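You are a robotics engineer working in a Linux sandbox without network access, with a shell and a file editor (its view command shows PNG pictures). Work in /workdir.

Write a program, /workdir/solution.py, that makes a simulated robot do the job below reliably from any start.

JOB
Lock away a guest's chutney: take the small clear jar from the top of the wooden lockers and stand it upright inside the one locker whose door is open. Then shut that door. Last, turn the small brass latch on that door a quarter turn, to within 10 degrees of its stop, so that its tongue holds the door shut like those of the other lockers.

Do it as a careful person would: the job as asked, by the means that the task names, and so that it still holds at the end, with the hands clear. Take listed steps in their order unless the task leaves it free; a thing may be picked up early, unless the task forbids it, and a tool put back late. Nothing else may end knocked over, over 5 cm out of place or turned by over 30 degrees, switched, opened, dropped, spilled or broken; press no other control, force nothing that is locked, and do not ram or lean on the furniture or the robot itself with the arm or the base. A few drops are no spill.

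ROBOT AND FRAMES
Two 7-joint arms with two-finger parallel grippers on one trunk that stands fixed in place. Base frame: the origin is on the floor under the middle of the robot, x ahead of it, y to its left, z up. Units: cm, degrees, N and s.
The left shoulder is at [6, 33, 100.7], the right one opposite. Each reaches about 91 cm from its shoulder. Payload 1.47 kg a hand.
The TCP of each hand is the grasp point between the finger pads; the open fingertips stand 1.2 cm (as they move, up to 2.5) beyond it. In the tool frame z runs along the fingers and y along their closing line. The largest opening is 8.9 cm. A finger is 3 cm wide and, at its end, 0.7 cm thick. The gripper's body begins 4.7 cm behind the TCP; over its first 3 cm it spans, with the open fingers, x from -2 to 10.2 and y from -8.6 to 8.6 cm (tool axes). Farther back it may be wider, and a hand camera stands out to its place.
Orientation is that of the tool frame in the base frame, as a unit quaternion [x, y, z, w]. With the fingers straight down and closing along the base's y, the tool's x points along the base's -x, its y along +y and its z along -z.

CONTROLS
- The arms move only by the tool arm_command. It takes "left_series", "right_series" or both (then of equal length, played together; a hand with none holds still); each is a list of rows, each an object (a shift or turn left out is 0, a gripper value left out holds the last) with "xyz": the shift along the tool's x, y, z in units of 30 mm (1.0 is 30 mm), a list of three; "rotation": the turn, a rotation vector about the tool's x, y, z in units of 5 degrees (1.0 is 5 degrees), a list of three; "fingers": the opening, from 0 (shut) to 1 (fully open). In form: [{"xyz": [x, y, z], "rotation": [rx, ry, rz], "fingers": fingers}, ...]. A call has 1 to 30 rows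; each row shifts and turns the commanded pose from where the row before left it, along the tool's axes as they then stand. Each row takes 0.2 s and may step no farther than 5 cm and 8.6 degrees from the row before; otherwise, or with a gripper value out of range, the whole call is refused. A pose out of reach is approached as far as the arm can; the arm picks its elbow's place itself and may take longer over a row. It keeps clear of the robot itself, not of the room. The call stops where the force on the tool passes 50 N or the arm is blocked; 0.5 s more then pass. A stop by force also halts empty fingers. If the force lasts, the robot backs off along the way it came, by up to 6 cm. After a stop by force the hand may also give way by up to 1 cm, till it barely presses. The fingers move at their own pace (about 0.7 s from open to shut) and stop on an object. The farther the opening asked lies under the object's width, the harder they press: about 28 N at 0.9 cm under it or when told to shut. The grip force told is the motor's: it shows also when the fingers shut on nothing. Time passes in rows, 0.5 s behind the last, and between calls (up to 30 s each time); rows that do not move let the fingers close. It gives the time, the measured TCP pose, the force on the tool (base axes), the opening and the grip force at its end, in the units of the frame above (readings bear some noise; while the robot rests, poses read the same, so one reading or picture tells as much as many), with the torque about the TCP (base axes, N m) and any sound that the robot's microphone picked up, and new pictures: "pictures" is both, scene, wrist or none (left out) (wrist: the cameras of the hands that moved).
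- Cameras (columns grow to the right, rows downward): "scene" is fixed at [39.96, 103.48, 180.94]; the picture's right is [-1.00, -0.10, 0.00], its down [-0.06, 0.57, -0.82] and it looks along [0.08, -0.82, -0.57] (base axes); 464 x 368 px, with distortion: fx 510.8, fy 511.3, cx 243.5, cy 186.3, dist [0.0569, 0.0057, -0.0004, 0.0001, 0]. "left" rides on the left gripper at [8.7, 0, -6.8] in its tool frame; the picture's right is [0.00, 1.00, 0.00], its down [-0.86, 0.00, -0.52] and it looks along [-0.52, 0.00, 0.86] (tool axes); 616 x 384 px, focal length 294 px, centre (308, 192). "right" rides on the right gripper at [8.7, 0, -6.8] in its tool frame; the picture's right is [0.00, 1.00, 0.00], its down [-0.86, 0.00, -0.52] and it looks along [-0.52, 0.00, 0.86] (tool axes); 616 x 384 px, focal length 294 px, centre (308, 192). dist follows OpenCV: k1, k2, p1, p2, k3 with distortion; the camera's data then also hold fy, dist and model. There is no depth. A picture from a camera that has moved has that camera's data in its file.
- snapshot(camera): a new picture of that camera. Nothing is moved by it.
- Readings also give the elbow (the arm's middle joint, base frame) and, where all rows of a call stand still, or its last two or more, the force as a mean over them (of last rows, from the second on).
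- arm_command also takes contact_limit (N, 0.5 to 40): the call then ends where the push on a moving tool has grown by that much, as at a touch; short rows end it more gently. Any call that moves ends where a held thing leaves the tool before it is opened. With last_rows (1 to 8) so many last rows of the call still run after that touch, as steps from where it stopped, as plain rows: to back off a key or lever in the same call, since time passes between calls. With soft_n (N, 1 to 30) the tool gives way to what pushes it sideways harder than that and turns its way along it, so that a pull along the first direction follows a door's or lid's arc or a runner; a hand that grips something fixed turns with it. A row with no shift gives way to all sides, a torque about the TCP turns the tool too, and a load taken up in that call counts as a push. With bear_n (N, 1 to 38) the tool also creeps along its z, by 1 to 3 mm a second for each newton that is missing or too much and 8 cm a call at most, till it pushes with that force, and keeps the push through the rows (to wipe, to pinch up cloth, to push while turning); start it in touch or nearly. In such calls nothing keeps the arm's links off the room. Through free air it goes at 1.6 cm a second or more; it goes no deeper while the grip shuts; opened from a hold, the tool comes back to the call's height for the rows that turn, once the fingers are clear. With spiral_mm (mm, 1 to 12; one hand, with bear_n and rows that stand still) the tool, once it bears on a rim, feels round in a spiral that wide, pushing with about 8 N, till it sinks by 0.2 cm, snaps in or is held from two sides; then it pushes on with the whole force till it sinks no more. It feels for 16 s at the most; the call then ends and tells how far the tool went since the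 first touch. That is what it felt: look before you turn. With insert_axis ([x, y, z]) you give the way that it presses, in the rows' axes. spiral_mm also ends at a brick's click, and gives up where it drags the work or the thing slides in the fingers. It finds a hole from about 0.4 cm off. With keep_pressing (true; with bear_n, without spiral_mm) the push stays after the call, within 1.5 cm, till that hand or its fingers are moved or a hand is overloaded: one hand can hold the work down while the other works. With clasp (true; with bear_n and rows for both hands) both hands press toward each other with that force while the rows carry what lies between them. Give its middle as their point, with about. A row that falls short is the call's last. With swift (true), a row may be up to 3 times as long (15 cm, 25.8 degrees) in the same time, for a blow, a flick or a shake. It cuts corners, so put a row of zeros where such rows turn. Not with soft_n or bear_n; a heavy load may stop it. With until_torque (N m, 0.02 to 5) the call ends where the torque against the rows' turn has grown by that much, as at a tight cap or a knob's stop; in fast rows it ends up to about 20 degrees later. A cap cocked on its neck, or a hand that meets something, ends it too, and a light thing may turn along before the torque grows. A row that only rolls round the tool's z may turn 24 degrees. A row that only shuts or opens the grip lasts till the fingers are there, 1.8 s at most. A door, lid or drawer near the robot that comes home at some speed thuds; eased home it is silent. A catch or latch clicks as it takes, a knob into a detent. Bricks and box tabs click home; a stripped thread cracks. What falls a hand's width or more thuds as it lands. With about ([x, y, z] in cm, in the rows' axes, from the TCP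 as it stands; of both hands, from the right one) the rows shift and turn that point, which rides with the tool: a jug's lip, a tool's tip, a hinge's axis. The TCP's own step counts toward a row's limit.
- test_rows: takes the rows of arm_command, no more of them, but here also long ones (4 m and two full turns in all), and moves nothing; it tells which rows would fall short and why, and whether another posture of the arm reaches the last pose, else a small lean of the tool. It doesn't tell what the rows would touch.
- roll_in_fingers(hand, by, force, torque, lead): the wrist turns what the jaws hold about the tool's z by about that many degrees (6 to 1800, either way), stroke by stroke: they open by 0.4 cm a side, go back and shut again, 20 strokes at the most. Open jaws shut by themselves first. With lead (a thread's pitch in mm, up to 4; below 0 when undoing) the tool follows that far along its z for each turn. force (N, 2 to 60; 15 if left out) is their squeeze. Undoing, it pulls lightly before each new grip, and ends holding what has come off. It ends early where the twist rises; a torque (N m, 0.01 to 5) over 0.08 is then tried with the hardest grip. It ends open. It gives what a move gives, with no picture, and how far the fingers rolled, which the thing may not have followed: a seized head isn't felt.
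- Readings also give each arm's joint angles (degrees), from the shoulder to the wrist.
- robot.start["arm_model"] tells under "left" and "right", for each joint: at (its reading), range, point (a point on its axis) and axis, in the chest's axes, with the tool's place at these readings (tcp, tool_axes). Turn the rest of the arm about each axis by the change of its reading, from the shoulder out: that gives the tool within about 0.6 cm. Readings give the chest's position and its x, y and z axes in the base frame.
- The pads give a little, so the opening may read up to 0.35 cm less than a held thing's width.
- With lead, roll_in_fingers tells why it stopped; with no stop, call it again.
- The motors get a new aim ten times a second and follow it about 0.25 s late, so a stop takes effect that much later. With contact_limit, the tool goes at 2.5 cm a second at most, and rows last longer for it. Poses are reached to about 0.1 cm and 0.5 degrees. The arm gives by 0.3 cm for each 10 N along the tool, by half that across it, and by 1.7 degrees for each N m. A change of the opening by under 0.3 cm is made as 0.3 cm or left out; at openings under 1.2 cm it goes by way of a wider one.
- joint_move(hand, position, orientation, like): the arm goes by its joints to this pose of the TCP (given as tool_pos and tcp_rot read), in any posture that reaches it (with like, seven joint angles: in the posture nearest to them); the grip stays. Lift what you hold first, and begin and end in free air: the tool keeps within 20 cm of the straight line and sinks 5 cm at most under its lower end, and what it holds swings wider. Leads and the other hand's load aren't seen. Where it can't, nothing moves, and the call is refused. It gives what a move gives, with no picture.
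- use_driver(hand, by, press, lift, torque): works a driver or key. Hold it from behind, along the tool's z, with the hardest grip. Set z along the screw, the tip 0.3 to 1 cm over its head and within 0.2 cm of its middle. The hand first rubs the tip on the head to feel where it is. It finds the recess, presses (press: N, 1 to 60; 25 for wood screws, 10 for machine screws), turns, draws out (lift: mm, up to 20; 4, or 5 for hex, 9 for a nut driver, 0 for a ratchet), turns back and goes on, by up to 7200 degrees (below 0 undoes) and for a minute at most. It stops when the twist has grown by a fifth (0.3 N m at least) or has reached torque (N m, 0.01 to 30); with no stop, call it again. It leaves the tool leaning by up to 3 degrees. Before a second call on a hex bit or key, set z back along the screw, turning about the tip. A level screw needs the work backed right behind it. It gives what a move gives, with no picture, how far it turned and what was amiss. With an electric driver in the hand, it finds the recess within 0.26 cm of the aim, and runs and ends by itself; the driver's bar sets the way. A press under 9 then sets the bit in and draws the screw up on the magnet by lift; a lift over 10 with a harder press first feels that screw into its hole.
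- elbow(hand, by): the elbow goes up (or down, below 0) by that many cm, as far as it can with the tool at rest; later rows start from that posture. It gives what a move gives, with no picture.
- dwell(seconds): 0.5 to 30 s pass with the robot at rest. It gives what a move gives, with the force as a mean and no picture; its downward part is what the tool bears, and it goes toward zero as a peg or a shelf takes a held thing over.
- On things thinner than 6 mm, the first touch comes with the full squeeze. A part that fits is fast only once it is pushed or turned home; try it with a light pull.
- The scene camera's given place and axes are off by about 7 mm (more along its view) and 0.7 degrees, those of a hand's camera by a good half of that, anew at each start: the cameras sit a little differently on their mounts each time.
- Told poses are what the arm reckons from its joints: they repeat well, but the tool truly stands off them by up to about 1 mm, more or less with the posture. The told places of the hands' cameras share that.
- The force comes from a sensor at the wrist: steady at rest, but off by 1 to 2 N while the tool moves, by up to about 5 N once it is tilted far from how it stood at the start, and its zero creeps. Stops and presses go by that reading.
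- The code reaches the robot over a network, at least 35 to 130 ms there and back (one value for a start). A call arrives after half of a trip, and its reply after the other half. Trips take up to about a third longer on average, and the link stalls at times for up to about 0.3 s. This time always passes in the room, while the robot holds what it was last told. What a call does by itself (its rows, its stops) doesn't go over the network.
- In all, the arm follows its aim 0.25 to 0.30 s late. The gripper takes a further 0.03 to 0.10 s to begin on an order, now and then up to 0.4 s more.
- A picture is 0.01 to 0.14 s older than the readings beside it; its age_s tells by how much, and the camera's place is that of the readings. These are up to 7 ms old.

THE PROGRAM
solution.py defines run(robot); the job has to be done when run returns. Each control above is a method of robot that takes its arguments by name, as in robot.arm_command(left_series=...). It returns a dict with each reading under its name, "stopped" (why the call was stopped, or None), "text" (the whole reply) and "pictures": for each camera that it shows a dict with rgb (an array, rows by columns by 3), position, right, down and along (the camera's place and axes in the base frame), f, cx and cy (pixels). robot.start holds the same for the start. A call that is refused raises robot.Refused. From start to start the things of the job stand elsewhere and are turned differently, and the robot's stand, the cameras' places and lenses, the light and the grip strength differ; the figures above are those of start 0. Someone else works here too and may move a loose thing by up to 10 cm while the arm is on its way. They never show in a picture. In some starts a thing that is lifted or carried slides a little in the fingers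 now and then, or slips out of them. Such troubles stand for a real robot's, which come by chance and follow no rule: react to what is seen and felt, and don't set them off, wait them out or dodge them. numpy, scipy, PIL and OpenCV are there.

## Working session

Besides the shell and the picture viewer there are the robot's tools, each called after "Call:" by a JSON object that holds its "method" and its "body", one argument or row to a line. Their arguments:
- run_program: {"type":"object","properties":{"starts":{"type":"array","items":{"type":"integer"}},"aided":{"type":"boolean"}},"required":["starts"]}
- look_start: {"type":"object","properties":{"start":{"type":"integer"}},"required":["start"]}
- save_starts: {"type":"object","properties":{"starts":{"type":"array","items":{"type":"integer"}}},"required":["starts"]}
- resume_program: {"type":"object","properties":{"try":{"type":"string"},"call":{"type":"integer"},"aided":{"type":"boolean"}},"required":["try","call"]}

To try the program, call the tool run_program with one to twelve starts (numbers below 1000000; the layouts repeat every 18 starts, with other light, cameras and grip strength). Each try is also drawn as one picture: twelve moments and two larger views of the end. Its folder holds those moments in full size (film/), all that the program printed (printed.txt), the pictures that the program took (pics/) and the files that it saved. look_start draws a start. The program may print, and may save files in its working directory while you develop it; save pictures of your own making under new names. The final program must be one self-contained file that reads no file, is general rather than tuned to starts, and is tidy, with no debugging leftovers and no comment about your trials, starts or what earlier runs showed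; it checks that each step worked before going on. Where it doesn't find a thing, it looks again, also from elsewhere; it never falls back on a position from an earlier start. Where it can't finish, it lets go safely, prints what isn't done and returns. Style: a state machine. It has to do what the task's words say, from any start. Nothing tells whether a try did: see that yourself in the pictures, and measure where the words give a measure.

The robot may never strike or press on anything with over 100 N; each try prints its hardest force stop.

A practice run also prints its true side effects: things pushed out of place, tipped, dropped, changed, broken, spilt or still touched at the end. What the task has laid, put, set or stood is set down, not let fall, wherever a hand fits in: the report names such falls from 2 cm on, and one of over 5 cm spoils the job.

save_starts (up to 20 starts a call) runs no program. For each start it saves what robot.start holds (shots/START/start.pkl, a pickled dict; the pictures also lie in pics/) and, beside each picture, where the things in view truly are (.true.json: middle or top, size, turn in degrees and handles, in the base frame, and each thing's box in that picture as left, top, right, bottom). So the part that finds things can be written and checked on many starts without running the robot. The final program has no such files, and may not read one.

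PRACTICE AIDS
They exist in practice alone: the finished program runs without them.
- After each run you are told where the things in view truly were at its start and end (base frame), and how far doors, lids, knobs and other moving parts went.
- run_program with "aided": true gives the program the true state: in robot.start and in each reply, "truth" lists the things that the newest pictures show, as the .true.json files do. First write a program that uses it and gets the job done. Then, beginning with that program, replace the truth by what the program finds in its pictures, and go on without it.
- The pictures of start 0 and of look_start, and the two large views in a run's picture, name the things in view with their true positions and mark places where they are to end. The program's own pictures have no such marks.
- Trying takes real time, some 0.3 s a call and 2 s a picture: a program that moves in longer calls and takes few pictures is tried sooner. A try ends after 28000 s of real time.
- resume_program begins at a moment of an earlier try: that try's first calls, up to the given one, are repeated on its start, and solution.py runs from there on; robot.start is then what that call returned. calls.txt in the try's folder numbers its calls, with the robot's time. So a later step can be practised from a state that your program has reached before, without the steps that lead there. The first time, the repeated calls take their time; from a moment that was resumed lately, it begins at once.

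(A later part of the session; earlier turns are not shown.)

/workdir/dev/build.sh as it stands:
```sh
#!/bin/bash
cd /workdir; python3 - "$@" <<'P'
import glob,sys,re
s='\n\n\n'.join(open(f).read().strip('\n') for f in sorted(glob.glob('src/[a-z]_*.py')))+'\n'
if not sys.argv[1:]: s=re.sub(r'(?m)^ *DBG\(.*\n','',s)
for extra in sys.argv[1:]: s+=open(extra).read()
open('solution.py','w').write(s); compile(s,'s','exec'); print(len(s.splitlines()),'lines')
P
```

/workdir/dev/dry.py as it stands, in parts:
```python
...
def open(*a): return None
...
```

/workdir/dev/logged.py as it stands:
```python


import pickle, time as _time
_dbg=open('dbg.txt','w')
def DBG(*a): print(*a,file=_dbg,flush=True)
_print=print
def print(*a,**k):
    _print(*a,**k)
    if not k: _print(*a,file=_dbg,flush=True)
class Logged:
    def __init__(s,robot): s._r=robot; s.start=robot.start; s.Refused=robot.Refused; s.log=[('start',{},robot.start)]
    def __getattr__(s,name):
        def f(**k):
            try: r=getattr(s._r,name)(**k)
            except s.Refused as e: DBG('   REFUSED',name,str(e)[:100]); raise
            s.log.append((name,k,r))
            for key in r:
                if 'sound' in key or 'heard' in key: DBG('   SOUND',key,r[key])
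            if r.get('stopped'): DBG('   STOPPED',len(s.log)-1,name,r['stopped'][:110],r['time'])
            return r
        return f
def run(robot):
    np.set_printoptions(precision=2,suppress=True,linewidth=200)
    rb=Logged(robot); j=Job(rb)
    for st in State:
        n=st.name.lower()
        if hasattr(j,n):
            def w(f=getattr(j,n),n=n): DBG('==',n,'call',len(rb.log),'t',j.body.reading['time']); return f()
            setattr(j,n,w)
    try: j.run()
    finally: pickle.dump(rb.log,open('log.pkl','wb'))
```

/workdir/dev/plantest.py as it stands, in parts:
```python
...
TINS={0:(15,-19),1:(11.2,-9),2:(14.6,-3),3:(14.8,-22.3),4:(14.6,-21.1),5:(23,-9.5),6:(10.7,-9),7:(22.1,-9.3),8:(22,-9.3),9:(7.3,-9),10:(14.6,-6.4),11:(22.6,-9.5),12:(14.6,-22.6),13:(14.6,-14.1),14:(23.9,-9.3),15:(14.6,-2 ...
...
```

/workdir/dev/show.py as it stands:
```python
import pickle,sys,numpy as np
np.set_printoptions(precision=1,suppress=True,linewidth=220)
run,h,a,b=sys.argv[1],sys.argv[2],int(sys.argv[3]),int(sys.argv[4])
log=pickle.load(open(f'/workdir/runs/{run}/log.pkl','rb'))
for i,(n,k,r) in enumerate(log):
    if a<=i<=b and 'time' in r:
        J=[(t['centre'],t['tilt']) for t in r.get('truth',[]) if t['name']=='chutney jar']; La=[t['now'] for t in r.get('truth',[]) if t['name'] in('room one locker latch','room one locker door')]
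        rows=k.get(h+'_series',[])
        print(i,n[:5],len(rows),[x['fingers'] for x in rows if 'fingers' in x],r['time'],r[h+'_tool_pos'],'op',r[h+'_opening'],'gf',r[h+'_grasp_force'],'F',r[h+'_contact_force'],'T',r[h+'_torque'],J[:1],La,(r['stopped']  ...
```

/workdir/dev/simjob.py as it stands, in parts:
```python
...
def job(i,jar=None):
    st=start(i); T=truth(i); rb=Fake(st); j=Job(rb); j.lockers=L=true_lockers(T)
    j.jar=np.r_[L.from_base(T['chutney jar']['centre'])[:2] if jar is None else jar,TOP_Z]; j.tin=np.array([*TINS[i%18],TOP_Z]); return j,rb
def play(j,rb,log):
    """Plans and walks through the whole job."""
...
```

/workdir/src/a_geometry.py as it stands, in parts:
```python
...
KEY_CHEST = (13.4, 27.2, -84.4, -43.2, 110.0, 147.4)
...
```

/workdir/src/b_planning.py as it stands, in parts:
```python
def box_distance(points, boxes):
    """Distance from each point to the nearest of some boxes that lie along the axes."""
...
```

```bash
cd /workdir; dev/build.sh dev/logged.py; cat > dev/moved.py <<'P'
exec(open('/workdir/dev/simjob.py').read().split("if __name__=='__main__':\n    for i")[0])
ONLY_JAR=True
seed=int(sys.argv[1]); rs=np.random.default_rng(seed)
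for n in range(int(sys.argv[2])):
    i=int(rs.integers(18)); j,rb=job(i); j0=j.jar[:2].copy()
    while True:
        a=rs.uniform(0,6.283); p=j0+rs.uniform(5,10)*np.array([np.cos(a),np.sin(a)])
        if 5<p[0]<23.8 and p[1]<-2.2 and np.linalg.norm(p-TINS[i])>7.5 and box_distance(np.array([[*p,115]]),[(11.7,*KEY_CHEST[1:])])[0]>3.6: break
    j.jar[:2]=p; log=[]; t=time.time()
    try: play(j,rb,log)
    except Setback as e: log.append(f'SETBACK {e}')
    print(i,p,TINS[i],*log,'%.0fs'%(time.time()-t),flush=True)
P
OMP_NUM_THREADS=1 nohup python3 dev/moved.py 1 130 > /tmp/m1.txt 2>&1 &
```

```text
1491 lines
```

Call:
{"method": "run_program", "body": {
  "starts": [18,19,20,21,22,24,25,27],
  "aided": true
}}

```text
start 18: the program ran to its end; ended at 183 s after 122 calls; force stops 0; side effects: none; picture: runs/016_start18/film.png
truly, at the start (base frame, cm): chutney jar middle [69.3, -24.7, 110.5], turned -106.0 degrees; room one locker top [81.2, -13.3, 73.6], turned -45.0 degrees; room one locker door middle [69.5, 16.4, 88.8], turned to 85.0 degrees (shut 0.0, open 95.0); room one locker latch middle [60.7, 24.6, 92.3], turned to 90.0 degrees (shut 0.0, open 90.0); room six drawer middle [41.1, -56.5, 123.0], slid to 0.0 (shut 0.0, open 8.9); room four drawer middle [41.1, -56.5, 131.7], slid to 0.0 (shut 0.0, open 8.9); room eight drawer middle [41.1, -56.5, 114.3], slid to 0.0 (shut 0.0, open 8.9); room eight key middle [43.2, -58.5, 113.4], turned -135.0 degrees; room two drawer middle [41.1, -56.5, 140.4], slid to 0.0 (shut 0.0, open 8.9); room five drawer middle [55.4, -42.3, 123.0], slid to 0.0 (shut 0.0, open 8.9); room three drawer middle [55.4, -42.3, 131.7], slid to 0.0 (shut 0.0, open 8.9); room seven drawer middle [55.4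, -42.3, 114.3], slid to 0.0 (shut 0.0, open 8.9); room three locker latch middle [20.1, -54.2, 92.6], turned to 0.0 degrees (shut 0.0, open 90.0); room one drawer middle [55.4, -42.3, 140.4], slid to 0.0 (shut 0.0, open 8.9); room three locker door middle [29.2, -46.0, 88.8], turned to 0.0 degrees (shut 0.0, open 95.0); room two locker latch middle [41.4, -33.0, 92.6], turned to 0.0 degrees (shut 0.0, open 90.0)
truly, at the end (base frame, cm): chutney jar middle [78.7, -13.3, 78.5], turned -142.0 degrees; room one locker top [81.2, -13.3, 73.6], turned -45.0 degrees; room one locker door middle [71.7, -3.6, 88.8], turned to -0.0 degrees (shut 0.0, open 95.0); room one locker latch middle [62.6, -11.8, 92.6], turned to 0.0 degrees (shut 0.0, open 90.0); room four drawer middle [41.1, -56.5, 131.7], slid to 0.0 (shut 0.0, open 8.9); room two drawer middle [41.1, -56.5, 140.4], slid to 0.0 (shut 0.0, open 8.9); room six drawer middle [41.1, -56.5, 123.0], slid to 0.0 (shut 0.0, open 8.9); room three drawer middle [55.4, -42.3, 131.7], slid to 0.0 (shut 0.0, open 8.9); room one drawer middle [55.4, -42.3, 140.4], slid to 0.0 (shut 0.0, open 8.9); room eight drawer middle [41.1, -56.5, 114.3], slid to 0.0 (shut 0.0, open 8.9); room five drawer middle [55.4, -42.3, 123.0], slid to 0.0 (shut 0.0, open 8.9); room seven drawer middle [55.4, -42.3, 114.3], slid to 0.0 (shut 0.0, open 8.9)
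truly, parts that move: room one locker door turns from 0 (shut) to 95 (open) degrees: 85 at the start, -0 to 85 on the way, -0 at the end; room one locker latch turns from 0 (shut) to 90 (open) degrees: 90 at the start, 0 to 90 on the way, 0 at the end; room six drawer slides from 0 (shut) to 89 (open) mm: 0 at the start, 0 to 0 on the way, 0 at the end; room four drawer slides from 0 (shut) to 89 (open) mm: 0 at the start, 0 to 0 on the way, 0 at the end; room eight drawer slides from 0 (shut) to 89 (open) mm: 0 at the start, 0 to 0 on the way, 0 at the end; room two drawer slides from 0 (shut) to 89 (open) mm: 0 at the start, 0 to 0 on the way, 0 at the end; room five drawer slides from 0 (shut) to 89 (open) mm: 0 at the start, 0 to 0 on the way, 0 at the end; room three drawer slides from 0 (shut) to 89 (open) mm: 0 at the start, 0 to 0 on the way, 0 at the end
Lockers at (81.4, 7.6), turned -45.1; door 1 is open by 85.
Jar upright at [ 14.4 -31.6] on the lockers.
Setback in trying to take the jar: it is 5.5 cm from where it was.
Jar upright at [ 11.2 -25.3] on the lockers.
Jar upright at [ 13.1 -16.4] in the locker.
Done: the jar is locked away.

start 19: the program ran to its end; ended at 174 s after 120 calls; force stops 0; side effects: none; picture: runs/016_start19/film.png
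truly, at the start (base frame, cm): chutney jar middle [79.8, -6.7, 110.5], turned 20.0 degrees; room one locker top [71.8, 3.0, 73.6], turned 0.0 degrees; room one locker door middle [42.5, 15.7, 88.8], turned to 85.0 degrees (shut 0.0, open 95.0); room one locker latch middle [30.5, 15.3, 92.3], turned to 90.0 degrees (shut 0.0, open 90.0); jackfruit tin middle [68.4, 9.0, 111.1], turned 0.0 degrees; room five drawer middle [74.1, -35.7, 123.0], slid to 0.0 (shut 0.0, open 8.9); room three drawer middle [74.1, -35.7, 131.7], slid to 0.0 (shut 0.0, open 8.9); room five key middle [76.9, -35.7, 122.1], turned -90.0 degrees; room seven drawer middle [74.1, -35.7, 114.3], slid to 0.0 (shut 0.0, open 8.9)
truly, at the end (base frame, cm): room one locker door middle [58.2, 3.2, 88.8], turned to 0.1 degrees (shut 0.0, open 95.0); room one locker latch middle [57.5, -9.1, 92.6], turned to 0.0 degrees (shut 0.0, open 90.0)
truly, parts that move: room one locker door turns from 0 (shut) to 95 (open) degrees: 85 at the start, -0 to 85 on the way, 0.1 at the end; room one locker latch turns from 0 (shut) to 90 (open) degrees: 90 at the start, -0 to 90 on the way, 0 at the end; room five drawer slides from 0 (shut) to 89 (open) mm: 0 at the start, 0 to 0 on the way, 0 at the end; room three drawer slides from 0 (shut) to 89 (open) mm: 0 at the start, 0 to 0 on the way, 0 at the end; room seven drawer slides from 0 (shut) to 89 (open) mm: 0 at the start, 0 to 0 on the way, 0 at the end; room one drawer slides from 0 (shut) to 89 (open) mm: 0 at the start, 0 to 0 on the way, 0 at the end; room two locker latch turns from 0 (shut) to 90 (open) degrees: 0 at the start, 0 to 0 on the way, 0 at the end; room four drawer slides from 0 (shut) to 89 (open) mm: 0 at the start, 0 to 0 on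 the way, 0 at the end
Lockers at (57.2, 17.8), turned -0.1; door 1 is open by 85.
Jar upright at [ 22.6 -24.7] on the lockers.
Setback in trying to take the jar: it is 6.5 cm from where it was.
Jar upright at [ 21.2 -33.7] on the lockers.
Jar upright at [ 14.  -13.2] in the locker.
Done: the jar is locked away.

start 20: the program ran to its end; ended at 178 s after 110 calls; force stops 0; side effects: none; picture: runs/016_start20/film.png
truly, at the start (base frame, cm): chutney jar middle [66.7, -6.8, 110.5], turned 105.0 degrees; room one locker top [71.8, 3.0, 73.6], turned 0.0 degrees; room one locker door middle [42.5, 15.7, 88.8], turned to 85.0 degrees (shut 0.0, open 95.0); room one locker latch middle [30.5, 15.3, 92.3], turned to 90.0 degrees (shut 0.0, open 90.0); jackfruit tin middle [71.8, 15.0, 111.1], turned 0.0 degrees; room two locker latch middle [57.6, -39.1, 92.6], turned to 0.0 degrees (shut 0.0, open 90.0)
truly, at the end (base frame, cm): room one locker door middle [58.2, 3.2, 88.8], turned to 0.0 degrees (shut 0.0, open 95.0); room one locker latch middle [57.6, -9.1, 92.6], turned to -0.0 degrees (shut 0.0, open 90.0)
truly, parts that move: room one locker door turns from 0 (shut) to 95 (open) degrees: 85 at the start, -0 to 85 on the way, 0 at the end; room one locker latch turns from 0 (shut) to 90 (open) degrees: 90 at the start, -0 to 90 on the way, -0 at the end; room two locker latch turns from 0 (shut) to 90 (open) degrees: 0 at the start, 0 to 0 on the way, 0 at the end; room six drawer slides from 0 (shut) to 89 (open) mm: 0 at the start, 0 to 0 on the way, 0 at the end; room five drawer slides from 0 (shut) to 89 (open) mm: 0 at the start, 0 to 0 on the way, 0 at the end; room eight drawer slides from 0 (shut) to 89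 (open) mm: 0 at the start, 0 to 0 on the way, 0 at the end; room three drawer slides from 0 (shut) to 89 (open) mm: 0 at the start, 0 to 0 on the way, 0 at the end; room seven drawer slides from 0 (shut) to 89 (open) mm: 0 at the start, 0 to 0 on the way, 0 at the end
Lockers at (57.1, 18.0), turned -0.0; door 1 is open by 85.
Jar upright at [  9.5 -24.9] on the lockers.
Jar upright at [ 12.7 -13. ] in the locker.
Done: the jar is locked away.

start 21: the program ran to its end; ended at 190 s after 127 calls; force stops 0; side effects: none; picture: runs/016_start21/film.png
truly, at the start (base frame, cm): chutney jar middle [62.5, -30.7, 110.5], turned 1.0 degrees; room one locker top [77.6, -16.8, 73.6], turned -45.0 degrees; room one locker door middle [65.9, 12.9, 88.8], turned to 85.0 degrees (shut 0.0, open 95.0); room one locker latch middle [57.2, 21.0, 92.3], turned to 90.0 degrees (shut 0.0, open 90.0); room four drawer middle [37.6, -60.1, 131.7], slid to 0.0 (shut 0.0, open 8.9); room six drawer middle [37.6, -60.1, 123.0], slid to 0.0 (shut 0.0, open 8.9); room eight drawer middle [37.6, -60.1, 114.3], slid to 0.0 (shut 0.0, open 8.9); room three drawer middle [51.9, -45.8, 131.7], slid to 0.0 (shut 0.0, open 8.9); room one drawer middle [51.9, -45.8, 140.4], slid to 0.0 (shut 0.0, open 8.9); room five drawer middle [51.9, -45.8, 123.0], slid to 0.0 (shut 0.0, open 8.9); room five key middle [53.9, -47.8, 122.1], turned -135.0 degrees; room seven drawer middle [51.9, -45.8, 114.3], slid to 0.0 (shut 0.0, open 8.9); room three locker latch middle [16.6, -57.7, 92.6], turned to 0.0 degrees (shut 0.0, open 90.0)
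truly, at the end (base frame, cm): room one locker door middle [68.1, -7.1, 88.8], turned to 0.0 degrees (shut 0.0, open 95.0); room one locker latch middle [59.0, -15.3, 92.6], turned to -0.0 degrees (shut 0.0, open 90.0); room two drawer middle [37.6, -60.1, 140.4], slid to 0.0 (shut 0.0, open 8.9); room four drawer middle [37.6, -60.1, 131.7], slid to 0.0 (shut 0.0, open 8.9); room six drawer middle [37.6, -60.1, 123.0], slid to 0.0 (shut 0.0, open 8.9); room eight drawer middle [37.6, -60.1, 114.3], slid to 0.0 (shut 0.0, open 8.9); room one drawer middle [51.9, -45.8, 140.4], slid to 0.0 (shut 0.0, open 8.9); room three drawer middle [51.9, -45.8, 131.7], slid to 0.0 (shut 0.0, open 8.9); room five drawer middle [51.9, -45.8, 123.0], slid to 0.0 (shut 0.0, open 8.9)
truly, parts that move: room one locker door turns from 0 (shut) to 95 (open) degrees: 85 at the start, -0 to 85 on the way, 0 at the end; room one locker latch turns from 0 (shut) to 90 (open) degrees: 90 at the start, 0 to 90 on the way, -0 at the end; room four drawer slides from 0 (shut) to 89 (open) mm: 0 at the start, 0 to 0 on the way, 0 at the end; room six drawer slides from 0 (shut) to 89 (open) mm: 0 at the start, 0 to 0 on the way, 0 at the end; room eight drawer slides from 0 (shut) to 89 (open) mm: 0 at the start, 0 to 0 on the way, 0 at the end; room three drawer slides from 0 (shut) to 89 (open) mm: 0 at the start, 0 to 0 on the way, 0 at the end; room one drawer slides from 0 (shut) to 89 (open) mm: 0 at the start, 0 to 0 on the way, 0 at the end; room five drawer slides from 0 (shut) to 89 (open) mm: 0 at the start, 0 to 0 on the way, 0 at the end
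Lockers at (78.0, 4.2), turned -45.2; door 1 is open by 85.
Jar upright at [ 13.9 -35.7] on the lockers.
Jar upright at [ 12.4 -13.5] in the locker.
Done: the jar is locked away.

start 22: the program ran to its end; ended at 175 s after 120 calls; force stops 0; side effects: none; picture: runs/016_start22/film.png
truly, at the start (base frame, cm): chutney jar middle [66.1, -12.6, 110.5], turned 160.0 degrees; room one locker top [71.8, 3.0, 73.6], turned 0.0 degrees; room one locker door middle [42.5, 15.7, 88.8], turned to 85.0 degrees (shut 0.0, open 95.0); room one locker latch middle [30.5, 15.3, 92.3], turned to 90.0 degrees (shut 0.0, open 90.0); jackfruit tin middle [71.8, -3.1, 111.1], turned 0.0 degrees; room two locker latch middle [57.6, -39.1, 92.6], turned to 0.0 degrees (shut 0.0, open 90.0)
truly, at the end (base frame, cm): room one locker door middle [58.2, 3.2, 88.8], turned to -0.0 degrees (shut 0.0, open 95.0); room one locker latch middle [57.6, -9.1, 92.6], turned to -0.0 degrees (shut 0.0, open 90.0)
truly, parts that move: room one locker door turns from 0 (shut) to 95 (open) degrees: 85 at the start, -0 to 85 on the way, -0 at the end; room one locker latch turns from 0 (shut) to 90 (open) degrees: 90 at the start, -0 to 90 on the way, -0 at the end; room two locker latch turns from 0 (shut) to 90 (open) degrees: 0 at the start, 0 to 0 on the way, 0 at the end; room five drawer slides from 0 (shut) to 89 (open) mm: 0 at the start, 0 to 0 on the way, 0 at the end; room three drawer slides from 0 (shut) to 89 (open) mm: 0 at the start, 0 to 0 on the way, 0 at the end; room seven drawer slides from 0 (shut) to 89 (open) mm: 0 at the start, 0 to 0 on the way, 0 at the end; room two locker door turns from 0 (shut) to 95 (open) degrees: 0 at the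 start, 0 to 0 on the way, 0 at the end; room one drawer slides from 0 (shut) to 89 (open) mm: 0 at the start, 0 to 0 on the way, 0 at the end
Lockers at (57.1, 17.9), turned -0.1; door 1 is open by 85.
Jar upright at [  9.  -30.6] on the lockers.
Setback in trying to take the jar: it is 6.1 cm from where it was.
Jar upright at [ 10.9 -36.5] on the lockers.
Jar upright at [ 13.2 -12.4] in the locker.
Done: the jar is locked away.

start 24: the program ran to its end; ended at 98 s after 86 calls; force stops 0; side effects: spice jar tipped; spice jar on the floor; spice jar was dropped, not set down; picture: runs/016_start24/film.png
truly, at the start (base frame, cm): chutney jar middle [76.0, -9.1, 110.5], turned -12.0 degrees; room one locker top [66.8, -2.0, 73.6], turned 0.0 degrees; room one locker door middle [37.5, 10.7, 88.8], turned to 85.0 degrees (shut 0.0, open 95.0); room one locker latch middle [25.5, 10.3, 92.3], turned to 90.0 degrees (shut 0.0, open 90.0); jackfruit tin middle [62.9, 4.0, 111.1], turned 0.0 degrees; room five drawer middle [69.1, -40.7, 123.0], slid to 0.0 (shut 0.0, open 8.9); room three drawer middle [69.1, -40.7, 131.7], slid to 0.0 (shut 0.0, open 8.9); room two locker door middle [53.2, -31.8, 88.8], turned to 0.0 degrees (shut 0.0, open 95.0); room seven drawer middle [69.1, -40.7, 114.3], slid to 0.0 (shut 0.0, open 8.9); room one drawer middle [69.1, -40.7, 140.4], slid to 0.0 (shut 0.0, open 8.9)
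truly, at the end (base frame, cm): chutney jar middle [-56.3, -62.9, 3.1], turned 176.0 degrees; room one locker door middle [37.5, 10.7, 88.8], turned to 85.0 degrees (shut 0.0, open 95.0); room one locker latch middle [25.5, 10.3, 92.3], turned to 90.0 degrees (shut 0.0, open 90.0); room one drawer middle [69.1, -40.7, 140.4], slid to 0.0 (shut 0.0, open 8.9); room three drawer middle [69.1, -40.7, 131.7], slid to 0.0 (shut 0.0, open 8.9); room two drawer middle [69.1, -60.9, 140.4], slid to 0.0 (shut 0.0, open 8.9); room four drawer middle [69.1, -60.9, 131.7], slid to 0.0 (shut 0.0, open 8.9); room five drawer middle [69.1, -40.7, 123.0], slid to 0.0 (shut 0.0, open 8.9)
truly, parts that move: room one locker door turns from 0 (shut) to 95 (open) degrees: 85 at the start, 85 to 85 on the way, 85 at the end; room one locker latch turns from 0 (shut) to 90 (open) degrees: 90 at the start, 90 to 90 on the way, 90 at the end; room five drawer slides from 0 (shut) to 89 (open) mm: 0 at the start, 0 to 0 on the way, 0 at the end; room three drawer slides from 0 (shut) to 89 (open) mm: 0 at the start, 0 to 0 on the way, 0 at the end; room two locker door turns from 0 (shut) to 95 (open) degrees: 0 at the start, 0 to 0 on the way, 0 at the end; room seven drawer slides from 0 (shut) to 89 (open) mm: 0 at the start, 0 to 0 on the way, 0 at the end; room one drawer slides from 0 (shut) to 89 (open) mm: 0 at the start, 0 to 0 on the way, 0 at the end; room two locker latch turns from 0 (shut) to 90 (open) degrees: 0 at the start, 0 to 0 on the way, 0 at the end
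Lockers at (52.1, 13.0), turned 0.0; door 1 is open by 85.
Jar upright at [ 23.8 -21.9] on the lockers.
Setback in trying to carry the jar: the left hand ended 0.0 cm short (stopped in row 12 (left hand): the held thing left the tool; the commanded pose is now the measured one).
The jar is seen upright neither on the lockers nor in the open one.
Not done: the jar is not in the locker; the door is not shut; the latch is not turned.

start 25: the program ran to its end; ended at 199 s after 140 calls; force stops 0; side effects: none; picture: runs/016_start25/film.png
truly, at the start (base frame, cm): chutney jar middle [66.7, -38.7, 110.5], turned -49.0 degrees; room one locker top [77.6, -23.9, 73.6], turned -45.0 degrees; room one locker door middle [65.9, 5.8, 88.8], turned to 85.0 degrees (shut 0.0, open 95.0); room one locker latch middle [57.2, 14.0, 92.3], turned to 90.0 degrees (shut 0.0, open 90.0); room six drawer middle [37.6, -67.1, 123.0], slid to 0.0 (shut 0.0, open 8.9); room four drawer middle [37.6, -67.1, 131.7], slid to 0.0 (shut 0.0, open 8.9); room eight drawer middle [37.6, -67.1, 114.3], slid to 0.0 (shut 0.0, open 8.9); room two drawer middle [37.6, -67.1, 140.4], slid to 0.0 (shut 0.0, open 8.9); room five drawer middle [51.9, -52.9, 123.0], slid to 0.0 (shut 0.0, open 8.9); room three drawer middle [51.9, -52.9, 131.7], slid to 0.0 (shut 0.0, open 8.9); room seven drawer middle [51.9, -52.9, 114.3], slid to 0.0 (shut 0.0, open 8.9); room one drawer middle [51.9, -52.9, 140.4], slid to 0.0 (shut 0.0, open 8.9); room three locker latch middle [16.6, -64.8, 92.6], turned to 0.0 degrees (shut 0.0, open 90.0); room three locker door middle [25.7, -56.6, 88.8], turned to 0.0 degrees (shut 0.0, open 95.0); room two locker latch middle [37.8, -43.6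, 92.6], turned to 0.0 degrees (shut 0.0, open 90.0)
truly, at the end (base frame, cm): chutney jar middle [76.3, -23.2, 78.5], turned -34.0 degrees; room one locker top [77.6, -23.9, 73.6], turned -45.0 degrees; room one locker door middle [68.1, -14.1, 88.8], turned to 0.0 degrees (shut 0.0, open 95.0); room one locker latch middle [59.0, -22.3, 92.6], turned to 0.0 degrees (shut 0.0, open 90.0); room four drawer middle [37.6, -67.1, 131.7], slid to 0.0 (shut 0.0, open 8.9); room two drawer middle [37.6, -67.1, 140.4], slid to 0.0 (shut 0.0, open 8.9); room six drawer middle [37.6, -67.1, 123.0], slid to 0.0 (shut 0.0, open 8.9); room eight drawer middle [37.6, -67.1, 114.3], slid to 0.0 (shut 0.0, open 8.9); room three drawer middle [51.9, -52.9, 131.7], slid to 0.0 (shut 0.0, open 8.9); room one drawer middle [51.9, -52.9, 140.4], slid to 0.0 (shut 0.0, open 8.9); room five drawer middle [51.9, -52.9, 123.0], slid to 0.0 (shut 0.0, open 8.9); room seven drawer middle [51.9, -52.9, 114.3], slid to 0.0 (shut 0.0, open 8.9)
truly, parts that move: room one locker door turns from 0 (shut) to 95 (open) degrees: 85 at the start, -0 to 85 on the way, 0 at the end; room one locker latch turns from 0 (shut) to 90 (open) degrees: 90 at the start, 0 to 90 on the way, 0 at the end; room six drawer slides from 0 (shut) to 89 (open) mm: 0 at the start, 0 to 0 on the way, 0 at the end; room four drawer slides from 0 (shut) to 89 (open) mm: 0 at the start, 0 to 0 on the way, 0 at the end; room eight drawer slides from 0 (shut) to 89 (open) mm: 0 at the start, 0 to 0 on the way, 0 at the end; room two drawer slides from 0 (shut) to 89 (open) mm: 0 at the start, 0 to 0 on the way, 0 at the end; room five drawer slides from 0 (shut) to 89 (open) mm: 0 at the start, 0 to 0 on the way,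 0 at the end; room three drawer slides from 0 (shut) to 89 (open) mm: 0 at the start, 0 to 0 on the way, 0 at the end
Lockers at (78.1, -2.9), turned -45.1; door 1 is open by 85.
Jar upright at [ 17.3 -33.2] on the lockers.
Setback in trying to take the jar: it is 6.8 cm from where it was.
Jar upright at [ 21.9 -28.3] on the lockers.
Jar upright at [ 13.  -15.6] in the locker.
Done: the jar is locked away.

start 27: the program ran to its end; ended at 234 s after 156 calls; force stops 0; side effects: none; picture: runs/016_start27/film.png
truly, at the start (base frame, cm): chutney jar middle [70.1, 21.3, 110.5], turned 159.0 degrees; room one locker top [71.8, 38.0, 73.6], turned 0.0 degrees; room one locker door middle [42.5, 50.7, 88.8], turned to 85.0 degrees (shut 0.0, open 95.0); room one locker latch middle [30.5, 50.3, 92.3], turned to 90.0 degrees (shut 0.0, open 90.0); room three locker latch middle [57.6, -34.1, 92.6], turned to 0.0 degrees (shut 0.0, open 90.0); room six drawer middle [74.1, -20.9, 123.0], slid to 0.0 (shut 0.0, open 8.9); room four drawer middle [74.1, -20.9, 131.7], slid to 0.0 (shut 0.0, open 8.9)
truly, at the end (base frame, cm): chutney jar middle [71.4, 37.1, 78.5], turned -163.0 degrees; room one locker top [71.8, 38.0, 73.6], turned 0.0 degrees; room one locker door middle [58.2, 38.2, 88.8], turned to 0.0 degrees (shut 0.0, open 95.0); room one locker latch middle [57.6, 25.9, 92.6], turned to -0.0 degrees (shut 0.0, open 90.0); room two drawer middle [74.1, -20.9, 140.4], slid to 0.0 (shut 0.0, open 8.9); room four drawer middle [74.1, -20.9, 131.7], slid to 0.0 (shut 0.0, open 8.9)
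truly, parts that move: room one locker door turns from 0 (shut) to 95 (open) degrees: 85 at the start, -0 to 85 on the way, 0 at the end; room one locker latch turns from 0 (shut) to 90 (open) degrees: 90 at the start, -0 to 90 on the way, -0 at the end; room three locker latch turns from 0 (shut) to 90 (open) degrees: 0 at the start, 0 to 0 on the way, 0 at the end; room six drawer slides from 0 (shut) to 89 (open) mm: 0 at the start, 0 to 0 on the way, 0 at the end; room four drawer slides from 0 (shut) to 89 (open) mm: 0 at the start, 0 to 0 on the way, 0 at the end; room two drawer slides from 0 (shut) to 89 (open) mm: 0 at the start, 0 to 0 on the way, 0 at the end; room three drawer slides from 0 (shut) to 89 (open) mm: 0 at the start, 0 to 0 on the way, 0 at the end; room five drawer slides from 0 (shut) to 89 (open) mm: 0 at the start, 0 to 0 on the way, 0 at the end
Lockers at (57.2, 52.9), turned -0.1; door 1 is open by 85.
Jar upright at [ 12.9 -31.8] on the lockers.
Jar upright at [ 14.4 -15.8] in the locker.
Setback in trying to turn the latch: it is turned by 30 degrees only.
Done: the jar is locked away.
```

```bash
cd /workdir; cut -c1-170 runs/016_start24/dbg.txt | head -30; python3 dev/show.py 016_start24 left 22 42 | cut -c1-200; tail -22 runs/016_start27/dbg.txt | cut -c1-150;  cat /tmp/m1.txt
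```

```text
== survey call 1 t 0.0
Lockers at (52.1, 13.0), turned 0.0; door 1 is open by 85.
== seek call 1 t 0.0
Jar upright at [ 23.8 -21.9] on the lockers.
== fetch call 1 t 0.0
   plan left [ 7.32 27.48 26.07 10.    3.37  0.    0.05  0.39] [ 64.94  27.94 -25.4   64.31 -44.02  54.92  68.46] 9.2 2.2
   route right 6.0 2 [ 7.48 10.28 10.28]
   route left 6.0 3 [10.91  3.13 -0.75]
== carry call 28 t 35.4
   hold [ 23.33 -22.18 112.83] [-0.   -0.06 -0.  ] 0.9 6.16
   hold [ 20.33 -22.51 112.93] [-0.01 -0.07 -0.11] 0.93 6.16
   SOUND heard thud, thud
   STOPPED 32 arm_command stopped in row 12 (left hand): the held thing left the tool; the commanded pose is now the measured one 40.9
Setback in trying to carry the jar: the left hand ended 0.0 cm short (stopped in row 12 (left hand): the held thing left the tool; the commanded pose is now the measured 
== seek call 36 t 43.0
   plan left [-5.17 51.72 41.93] [ 90.26 -15.61 -21.5  103.24 -72.34  66.52  78.98] 0.8 4.9
   route left 6.0 2 [4.94 6.89 6.89]
   plan left [-34.41  47.21  45.99] [ 85.54 -34.31 -30.23 119.49 -70.73  30.21  57.67] 0.6 8.9
   route left 6.0 2 [ 6.81 10.42 10.42]
   plan right [34.36 52.56 45.67] [-40.93 -49.44  20.16 120.7   73.6   67.76 -60.78] 1.6 6.5
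   route left 6.0 2 [10.57  8.9   8.9 ]
   route right 6.0 2 [10.26  8.46  8.46]
   route right 6.0 3 [3.94 8.46 8.46]
   plan right [ 0.62 53.94 43.37] [-52.62 -49.89  -0.52 125.67  55.01  64.36 -60.07] 0.4 5.8
   route right 6.0 2 [8.46 7.82 7.82]
   plan right [19.11 56.87 49.49] [ 45.76 -28.54  15.25 145.87 103.08 -32.27 -78.05] 2.1 7.6
   route right 6.0 4 [7.89 3.61 3.61]
   plan right [ 2.17 57.75 46.83] [ 58.12   0.6   14.39 124.93 102.71 -59.66 -62.7 ] 0.9 4.9
   route right 6.0 3 [3.57 3.11 0.95]
The jar is seen upright neither on the lockers nor in the open one.
23 arm_c 2 [] 32.2 [72.79, -9.6, 111.37] op 8.87 gf 0.1 F [0.1, 0.8, 2.1] T [-0.14, 0.19, -0.09] [([76.0, -9.1, 110.5], 0)] [85.0, 90.0] 
25 arm_c 2 [] 33.5 [75.47, -9.15, 109.91] op 8.87 gf 0.1 F [0.1, 0.6, 2.1] T [-0.12, 0.19, -0.06] [([76.0, -9.1, 110.5], 0)] [85.0, 90.0] 
27 arm_c 4 [0.0] 35.4 [75.45, -9.15, 109.96] op 6.16 gf 27.5 F [-0.1, 0.6, 2.2] T [-0.12, 0.19, -0.04] [([76.0, -9.1, 110.5], 0)] [85.0, 90.0] 
28 arm_c 1 [] 36.3 [75.43, -9.17, 112.83] op 6.16 gf 27.5 F [-0.2, 1.0, 0.7] T [-0.15, 0.2, -0.11] [([76.0, -9.1, 113.4], 1)] [85.0, 90.0] 
30 arm_c 3 [] 37.7 [72.43, -9.51, 112.93] op 6.16 gf 27.8 F [0.1, 0.5, 0.6] T [-0.12, 0.21, -0.04] [([73.0, -9.5, 113.5], 0)] [85.0, 90.0] 
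32 arm_c 12 [] 40.9 [45.0, -8.24, 113.04] op 0.0 gf 22.3 F [-0.3, 0.4, 2.1] T [-0.14, 0.16, -0.04] [([16.5, -13.5, 7.8], 97)] [85.0, 90.0] stopped in row 12 (left hand): the held thing left the tool;
35 arm_c 5 [] 43.0 [40.78, -9.21, 115.71] op 0.0 gf 22.6 F [-0.1, 0.3, 2.2] T [-0.15, 0.17, -0.02] [([-60.1, -58.5, 3.1], 90)] [85.0, 90.0] 
38 joint 0 [] 44.8 [42.36, -7.83, 123.79] op 0.0 gf 22.5 F [0.3, 1.2, 2.4] T [-0.14, 0.23, -0.11] [([-58.4, -62.8, 3.1], 90)] [85.0, 90.0] 
39 joint 0 [] 45.9 [43.49, -4.93, 131.39] op 0.0 gf 23.1 F [-0.3, 1.5, 2.1] T [-0.1, 0.19, -0.16] [([-56.3, -62.9, 3.1], 90)] [85.0, 90.0] 
40 arm_c 4 [1.0] 47.8 [43.5, -4.97, 131.38] op 8.87 gf 0.1 F [-0.2, 1.0, 2.4] T [-0.07, 0.23, -0.11] [([-56.3, -62.9, 3.1], 90)] [85.0, 90.0] 
   STOPPED 64 arm_command stopped in row 12 (left hand): the force on the tool changed by as much as was asked; the commanded pose now l 94.3
   short -0.16
== latch call 66 t 96.1
   plan right [-1.39  0.4   5.29] [  33.3    71.85   60.82   85.12 -150.18  107.19  116.62] 7.5 3.4
   route left 6.0 3 [ 2.92 11.62 11.62]
   route right 6.0 3 [10.37  4.   -2.63]
   STOPPED 96 arm_command stopped in row 2 (right hand): the torque grew by the amount asked; the commanded pose is now the measured one 142.4
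   STOPPED 98 arm_command stopped in row 2 (right hand): the torque grew by the amount asked; the commanded pose is now the measured one 144.4
   STOPPED 100 arm_command stopped in row 3 (right hand): the torque grew by the amount asked; the commanded pose is now the measured one 146.5
Setback in trying to turn the latch: it is turned by 30 degrees only.
== shut call 108 t 154.8
   plan right [ 24.57 -41.77  15.84  36.23  36.47  33.18] [  16.88   70.49   99.27   85.05 -124.96   95.76  114.53] 2.0 4.1
   route right 6.0 5 [6.34 2.58 2.58]
   STOPPED 118 arm_command stopped in row 19 (right hand): the force on the tool changed by as much as was asked; the commanded pose now  176.1
   short 0.24
== latch call 120 t 177.9
   plan right [-1.72  0.14  5.36] [  34.32   70.69   59.19   85.24 -148.52  107.06  117.79] 5.1 3.3
   route right 6.0 3 [ 2.45  6.73 -2.61]
   STOPPED 145 arm_command stopped in row 2 (right hand): the torque grew by the amount asked; the commanded pose is now the measured one 218.4
== clear call 149 t 222.1
   route right 6.0 4 [ 2.96 11.46 11.46]
Done: the jar is locked away.
8 [ 13.9 -16.4] (22, -9.3) stow8.9/1.2l 4s
9 [ 19.1 -33.8] (7.3, -9) stow8.9/1.2l 4s
15 [ 12.5 -38.1] (14.6, -22) stow8.9/1.2l 4s
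7 [ 13.  -25.3] (22.1, -9.3) stow8.9/1.2r 5s
2 [  8.8 -16.1] (14.6, -3) stow8.9/1.2r 5s
5 [ 10.3 -13.9] (23, -9.5) stow8.9/1.2r 6s
2 [ 17.9 -26.9] (14.6, -3) stow8.9/1.2l 5s
17 [ 17.7 -13.4] (14.6, -2.6) stow8.9/1.2r 5s
6 [ 16.6 -23.4] (10.7, -9) stow8.9/1.2r 5s
11 [ 14.9 -32.2] (22.6, -9.5) stow8.9/1.2r 6s
13 [  9.1 -30.2] (14.6, -14.1) stow8.9/1.2r 5s
15 [  8.7 -37.1] (14.6, -22) stow8.9/1.2l 5s
0 [ 17.8 -39.1] (15, -19) NOPLAN 20s
2 [ 10.9 -30.6] (14.6, -3) stow8.9/1.2l 14s
9 [ 14.8 -26.7] (7.3, -9) stow8.9/1.2l 4s
14 [  5.4 -29.6] (23.9, -9.3) stow8.9/1.2r 5s
15 [ 16.2 -30.5] (14.6, -22) shift7.2/1.2l stow8.9/1.2l 12s
11 [ 12.9 -36.6] (22.6, -9.5) stow8.9/1.2r 12s
0 [ 19.8 -35.8] (15, -19) stow8.9/1.2r 13s
8 [ 12.9 -23. ] (22, -9.3) stow8.9/1.2l 8s
1 [ 22.8 -15.9] (11.2, -9) shift7.2/1.2l stow8.9/1.2l 14s
11 [  9.5 -26.4] (22.6, -9.5) stow8.9/1.2r 8s
5 [ 14.3 -26.3] (23, -9.5) stow8.9/1.2r 8s
1 [ 17.9 -20. ] (11.2, -9) stow8.9/1.2r 8s
0 [ 20.5 -31.2] (15, -19) stow8.9/1.2r 4s
12 [ 16.5 -30.6] (14.6, -22.6) shift7.2/1.2r stow8.9/1.2r 16s
6 [ 17.5 -16.2] (10.7, -9) stow8.9/1.2r 6s
11 [ 13.5 -35.4] (22.6, -9.5) stow8.9/1.2r 7s
2 [ 15.1 -22. ] (14.6, -3) stow8.9/1.2r 7s
4 [  9.6 -39.1] (14.6, -21.1) stow8.9/1.2r 6s
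13 [  9.3 -21.7] (14.6, -14.1) stow8.9/1.2r 5s
2 [  5.8 -31.1] (14.6, -3) stow8.9/1.2r 5s
3 [  8.9 -30.1] (14.8, -22.3) stow8.9/1.2r 8s
10 [ 16.3 -18.7] (14.6, -6.4) stow8.9/1.2r 5s
0 [ 22.9 -33. ] (15, -19) stow8.9/1.2r 3s
3 [  5.9 -41. ] (14.8, -22.3) stow8.9/1.2r 6s
17 [ 23.4 -13.1] (14.6, -2.6) stow8.9/1.2r 5s
12 [ 16.3 -33.3] (14.6, -22.6) stow8.9/1.2r 4s
3 [ 20.  -36.6] (14.8, -22.3) stow8.9/1.2r 3s
8 [  8.4 -21.8] (22, -9.3) stow8.9/1.2l 5s
12 [ 14.3 -38.8] (14.6, -22.6) stow8.9/1.2r 5s
3 [  9.1 -40.5] (14.8, -22.3) stow8.9/1.2r 6s
17 [17.6 -9.8] (14.6, -2.6) stow8.9/1.2r 3s
13 [ 16.5 -34.5] (14.6, -14.1) stow8.9/1.2l 5s
5 [ 10.8 -29.1] (23, -9.5) stow8.9/1.2r 7s
15 [ 17.4 -31.1] (14.6, -22) shift7.2/1.2l stow8.9/1.2l 13s
16 [  8.2 -20.4] (11.3, -9) stow8.9/1.2r 6s
17 [ 20.4 -14.2] (14.6, -2.6) stow8.9/1.2l 5s
10 [ 14.3 -23.2] (14.6, -6.4) stow8.9/1.2l 6s
2 [  8.2 -31. ] (14.6, -3) stow8.9/1.2l 6s
7 [ 23.  -31.5] (22.1, -9.3) stow8.9/1.2r 4s
2 [ 12.2 -17.6] (14.6, -3) stow8.9/1.2r 6s
5 [ 21.1 -23.7] (23, -9.5) stow8.9/1.2r 5s
8 [ 10.9 -22.6] (22, -9.3) stow8.9/1.2l 4s
11 [ 12.  -37.2] (22.6, -9.5) stow8.9/1.2r 6s
15 [ 22.4 -31.9] (14.6, -22) shift7.2/1.2l stow8.9/1.2l 12s
2 [  8.9 -18.4] (14.6, -3) stow8.9/1.2r 6s
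1 [ 17.9 -31.2] (11.2, -9) stow8.9/1.2l 5s
8 [12.3 -8.8] (22, -9.3) stow8.9/1.2l 4s
0 [ 19.6 -30.8] (15, -19) stow8.9/1.2r 3s
3 [  7.4 -31.8] (14.8, -22.3) stow8.9/1.2r 6s
3 [ 22.8 -34.3] (14.8, -22.3) stow8.9/1.2r 3s
14 [ 14.4 -29.2] (23.9, -9.3) stow8.9/1.2r 5s
1 [ 22.7 -31.4] (11.2, -9) stow8.9/1.2r 4s
17 [ 20.  -11.1] (14.6, -2.6) stow8.9/1.2r 4s
2 [ 15.1 -20. ] (14.6, -3) stow8.9/1.2r 5s
17 [ 18.5 -13.2] (14.6, -2.6) stow8.9/1.2r 5s
1 [ 18.5 -32.1] (11.2, -9) stow8.9/1.2l 4s
15 [ 22.7 -35.7] (14.6, -22) stow8.9/1.2l 3s
2 [ 17.5 -26.6] (14.6, -3) stow8.9/1.2l 5s
17 [17.  -9.8] (14.6, -2.6) stow8.9/1.2r 4s
```

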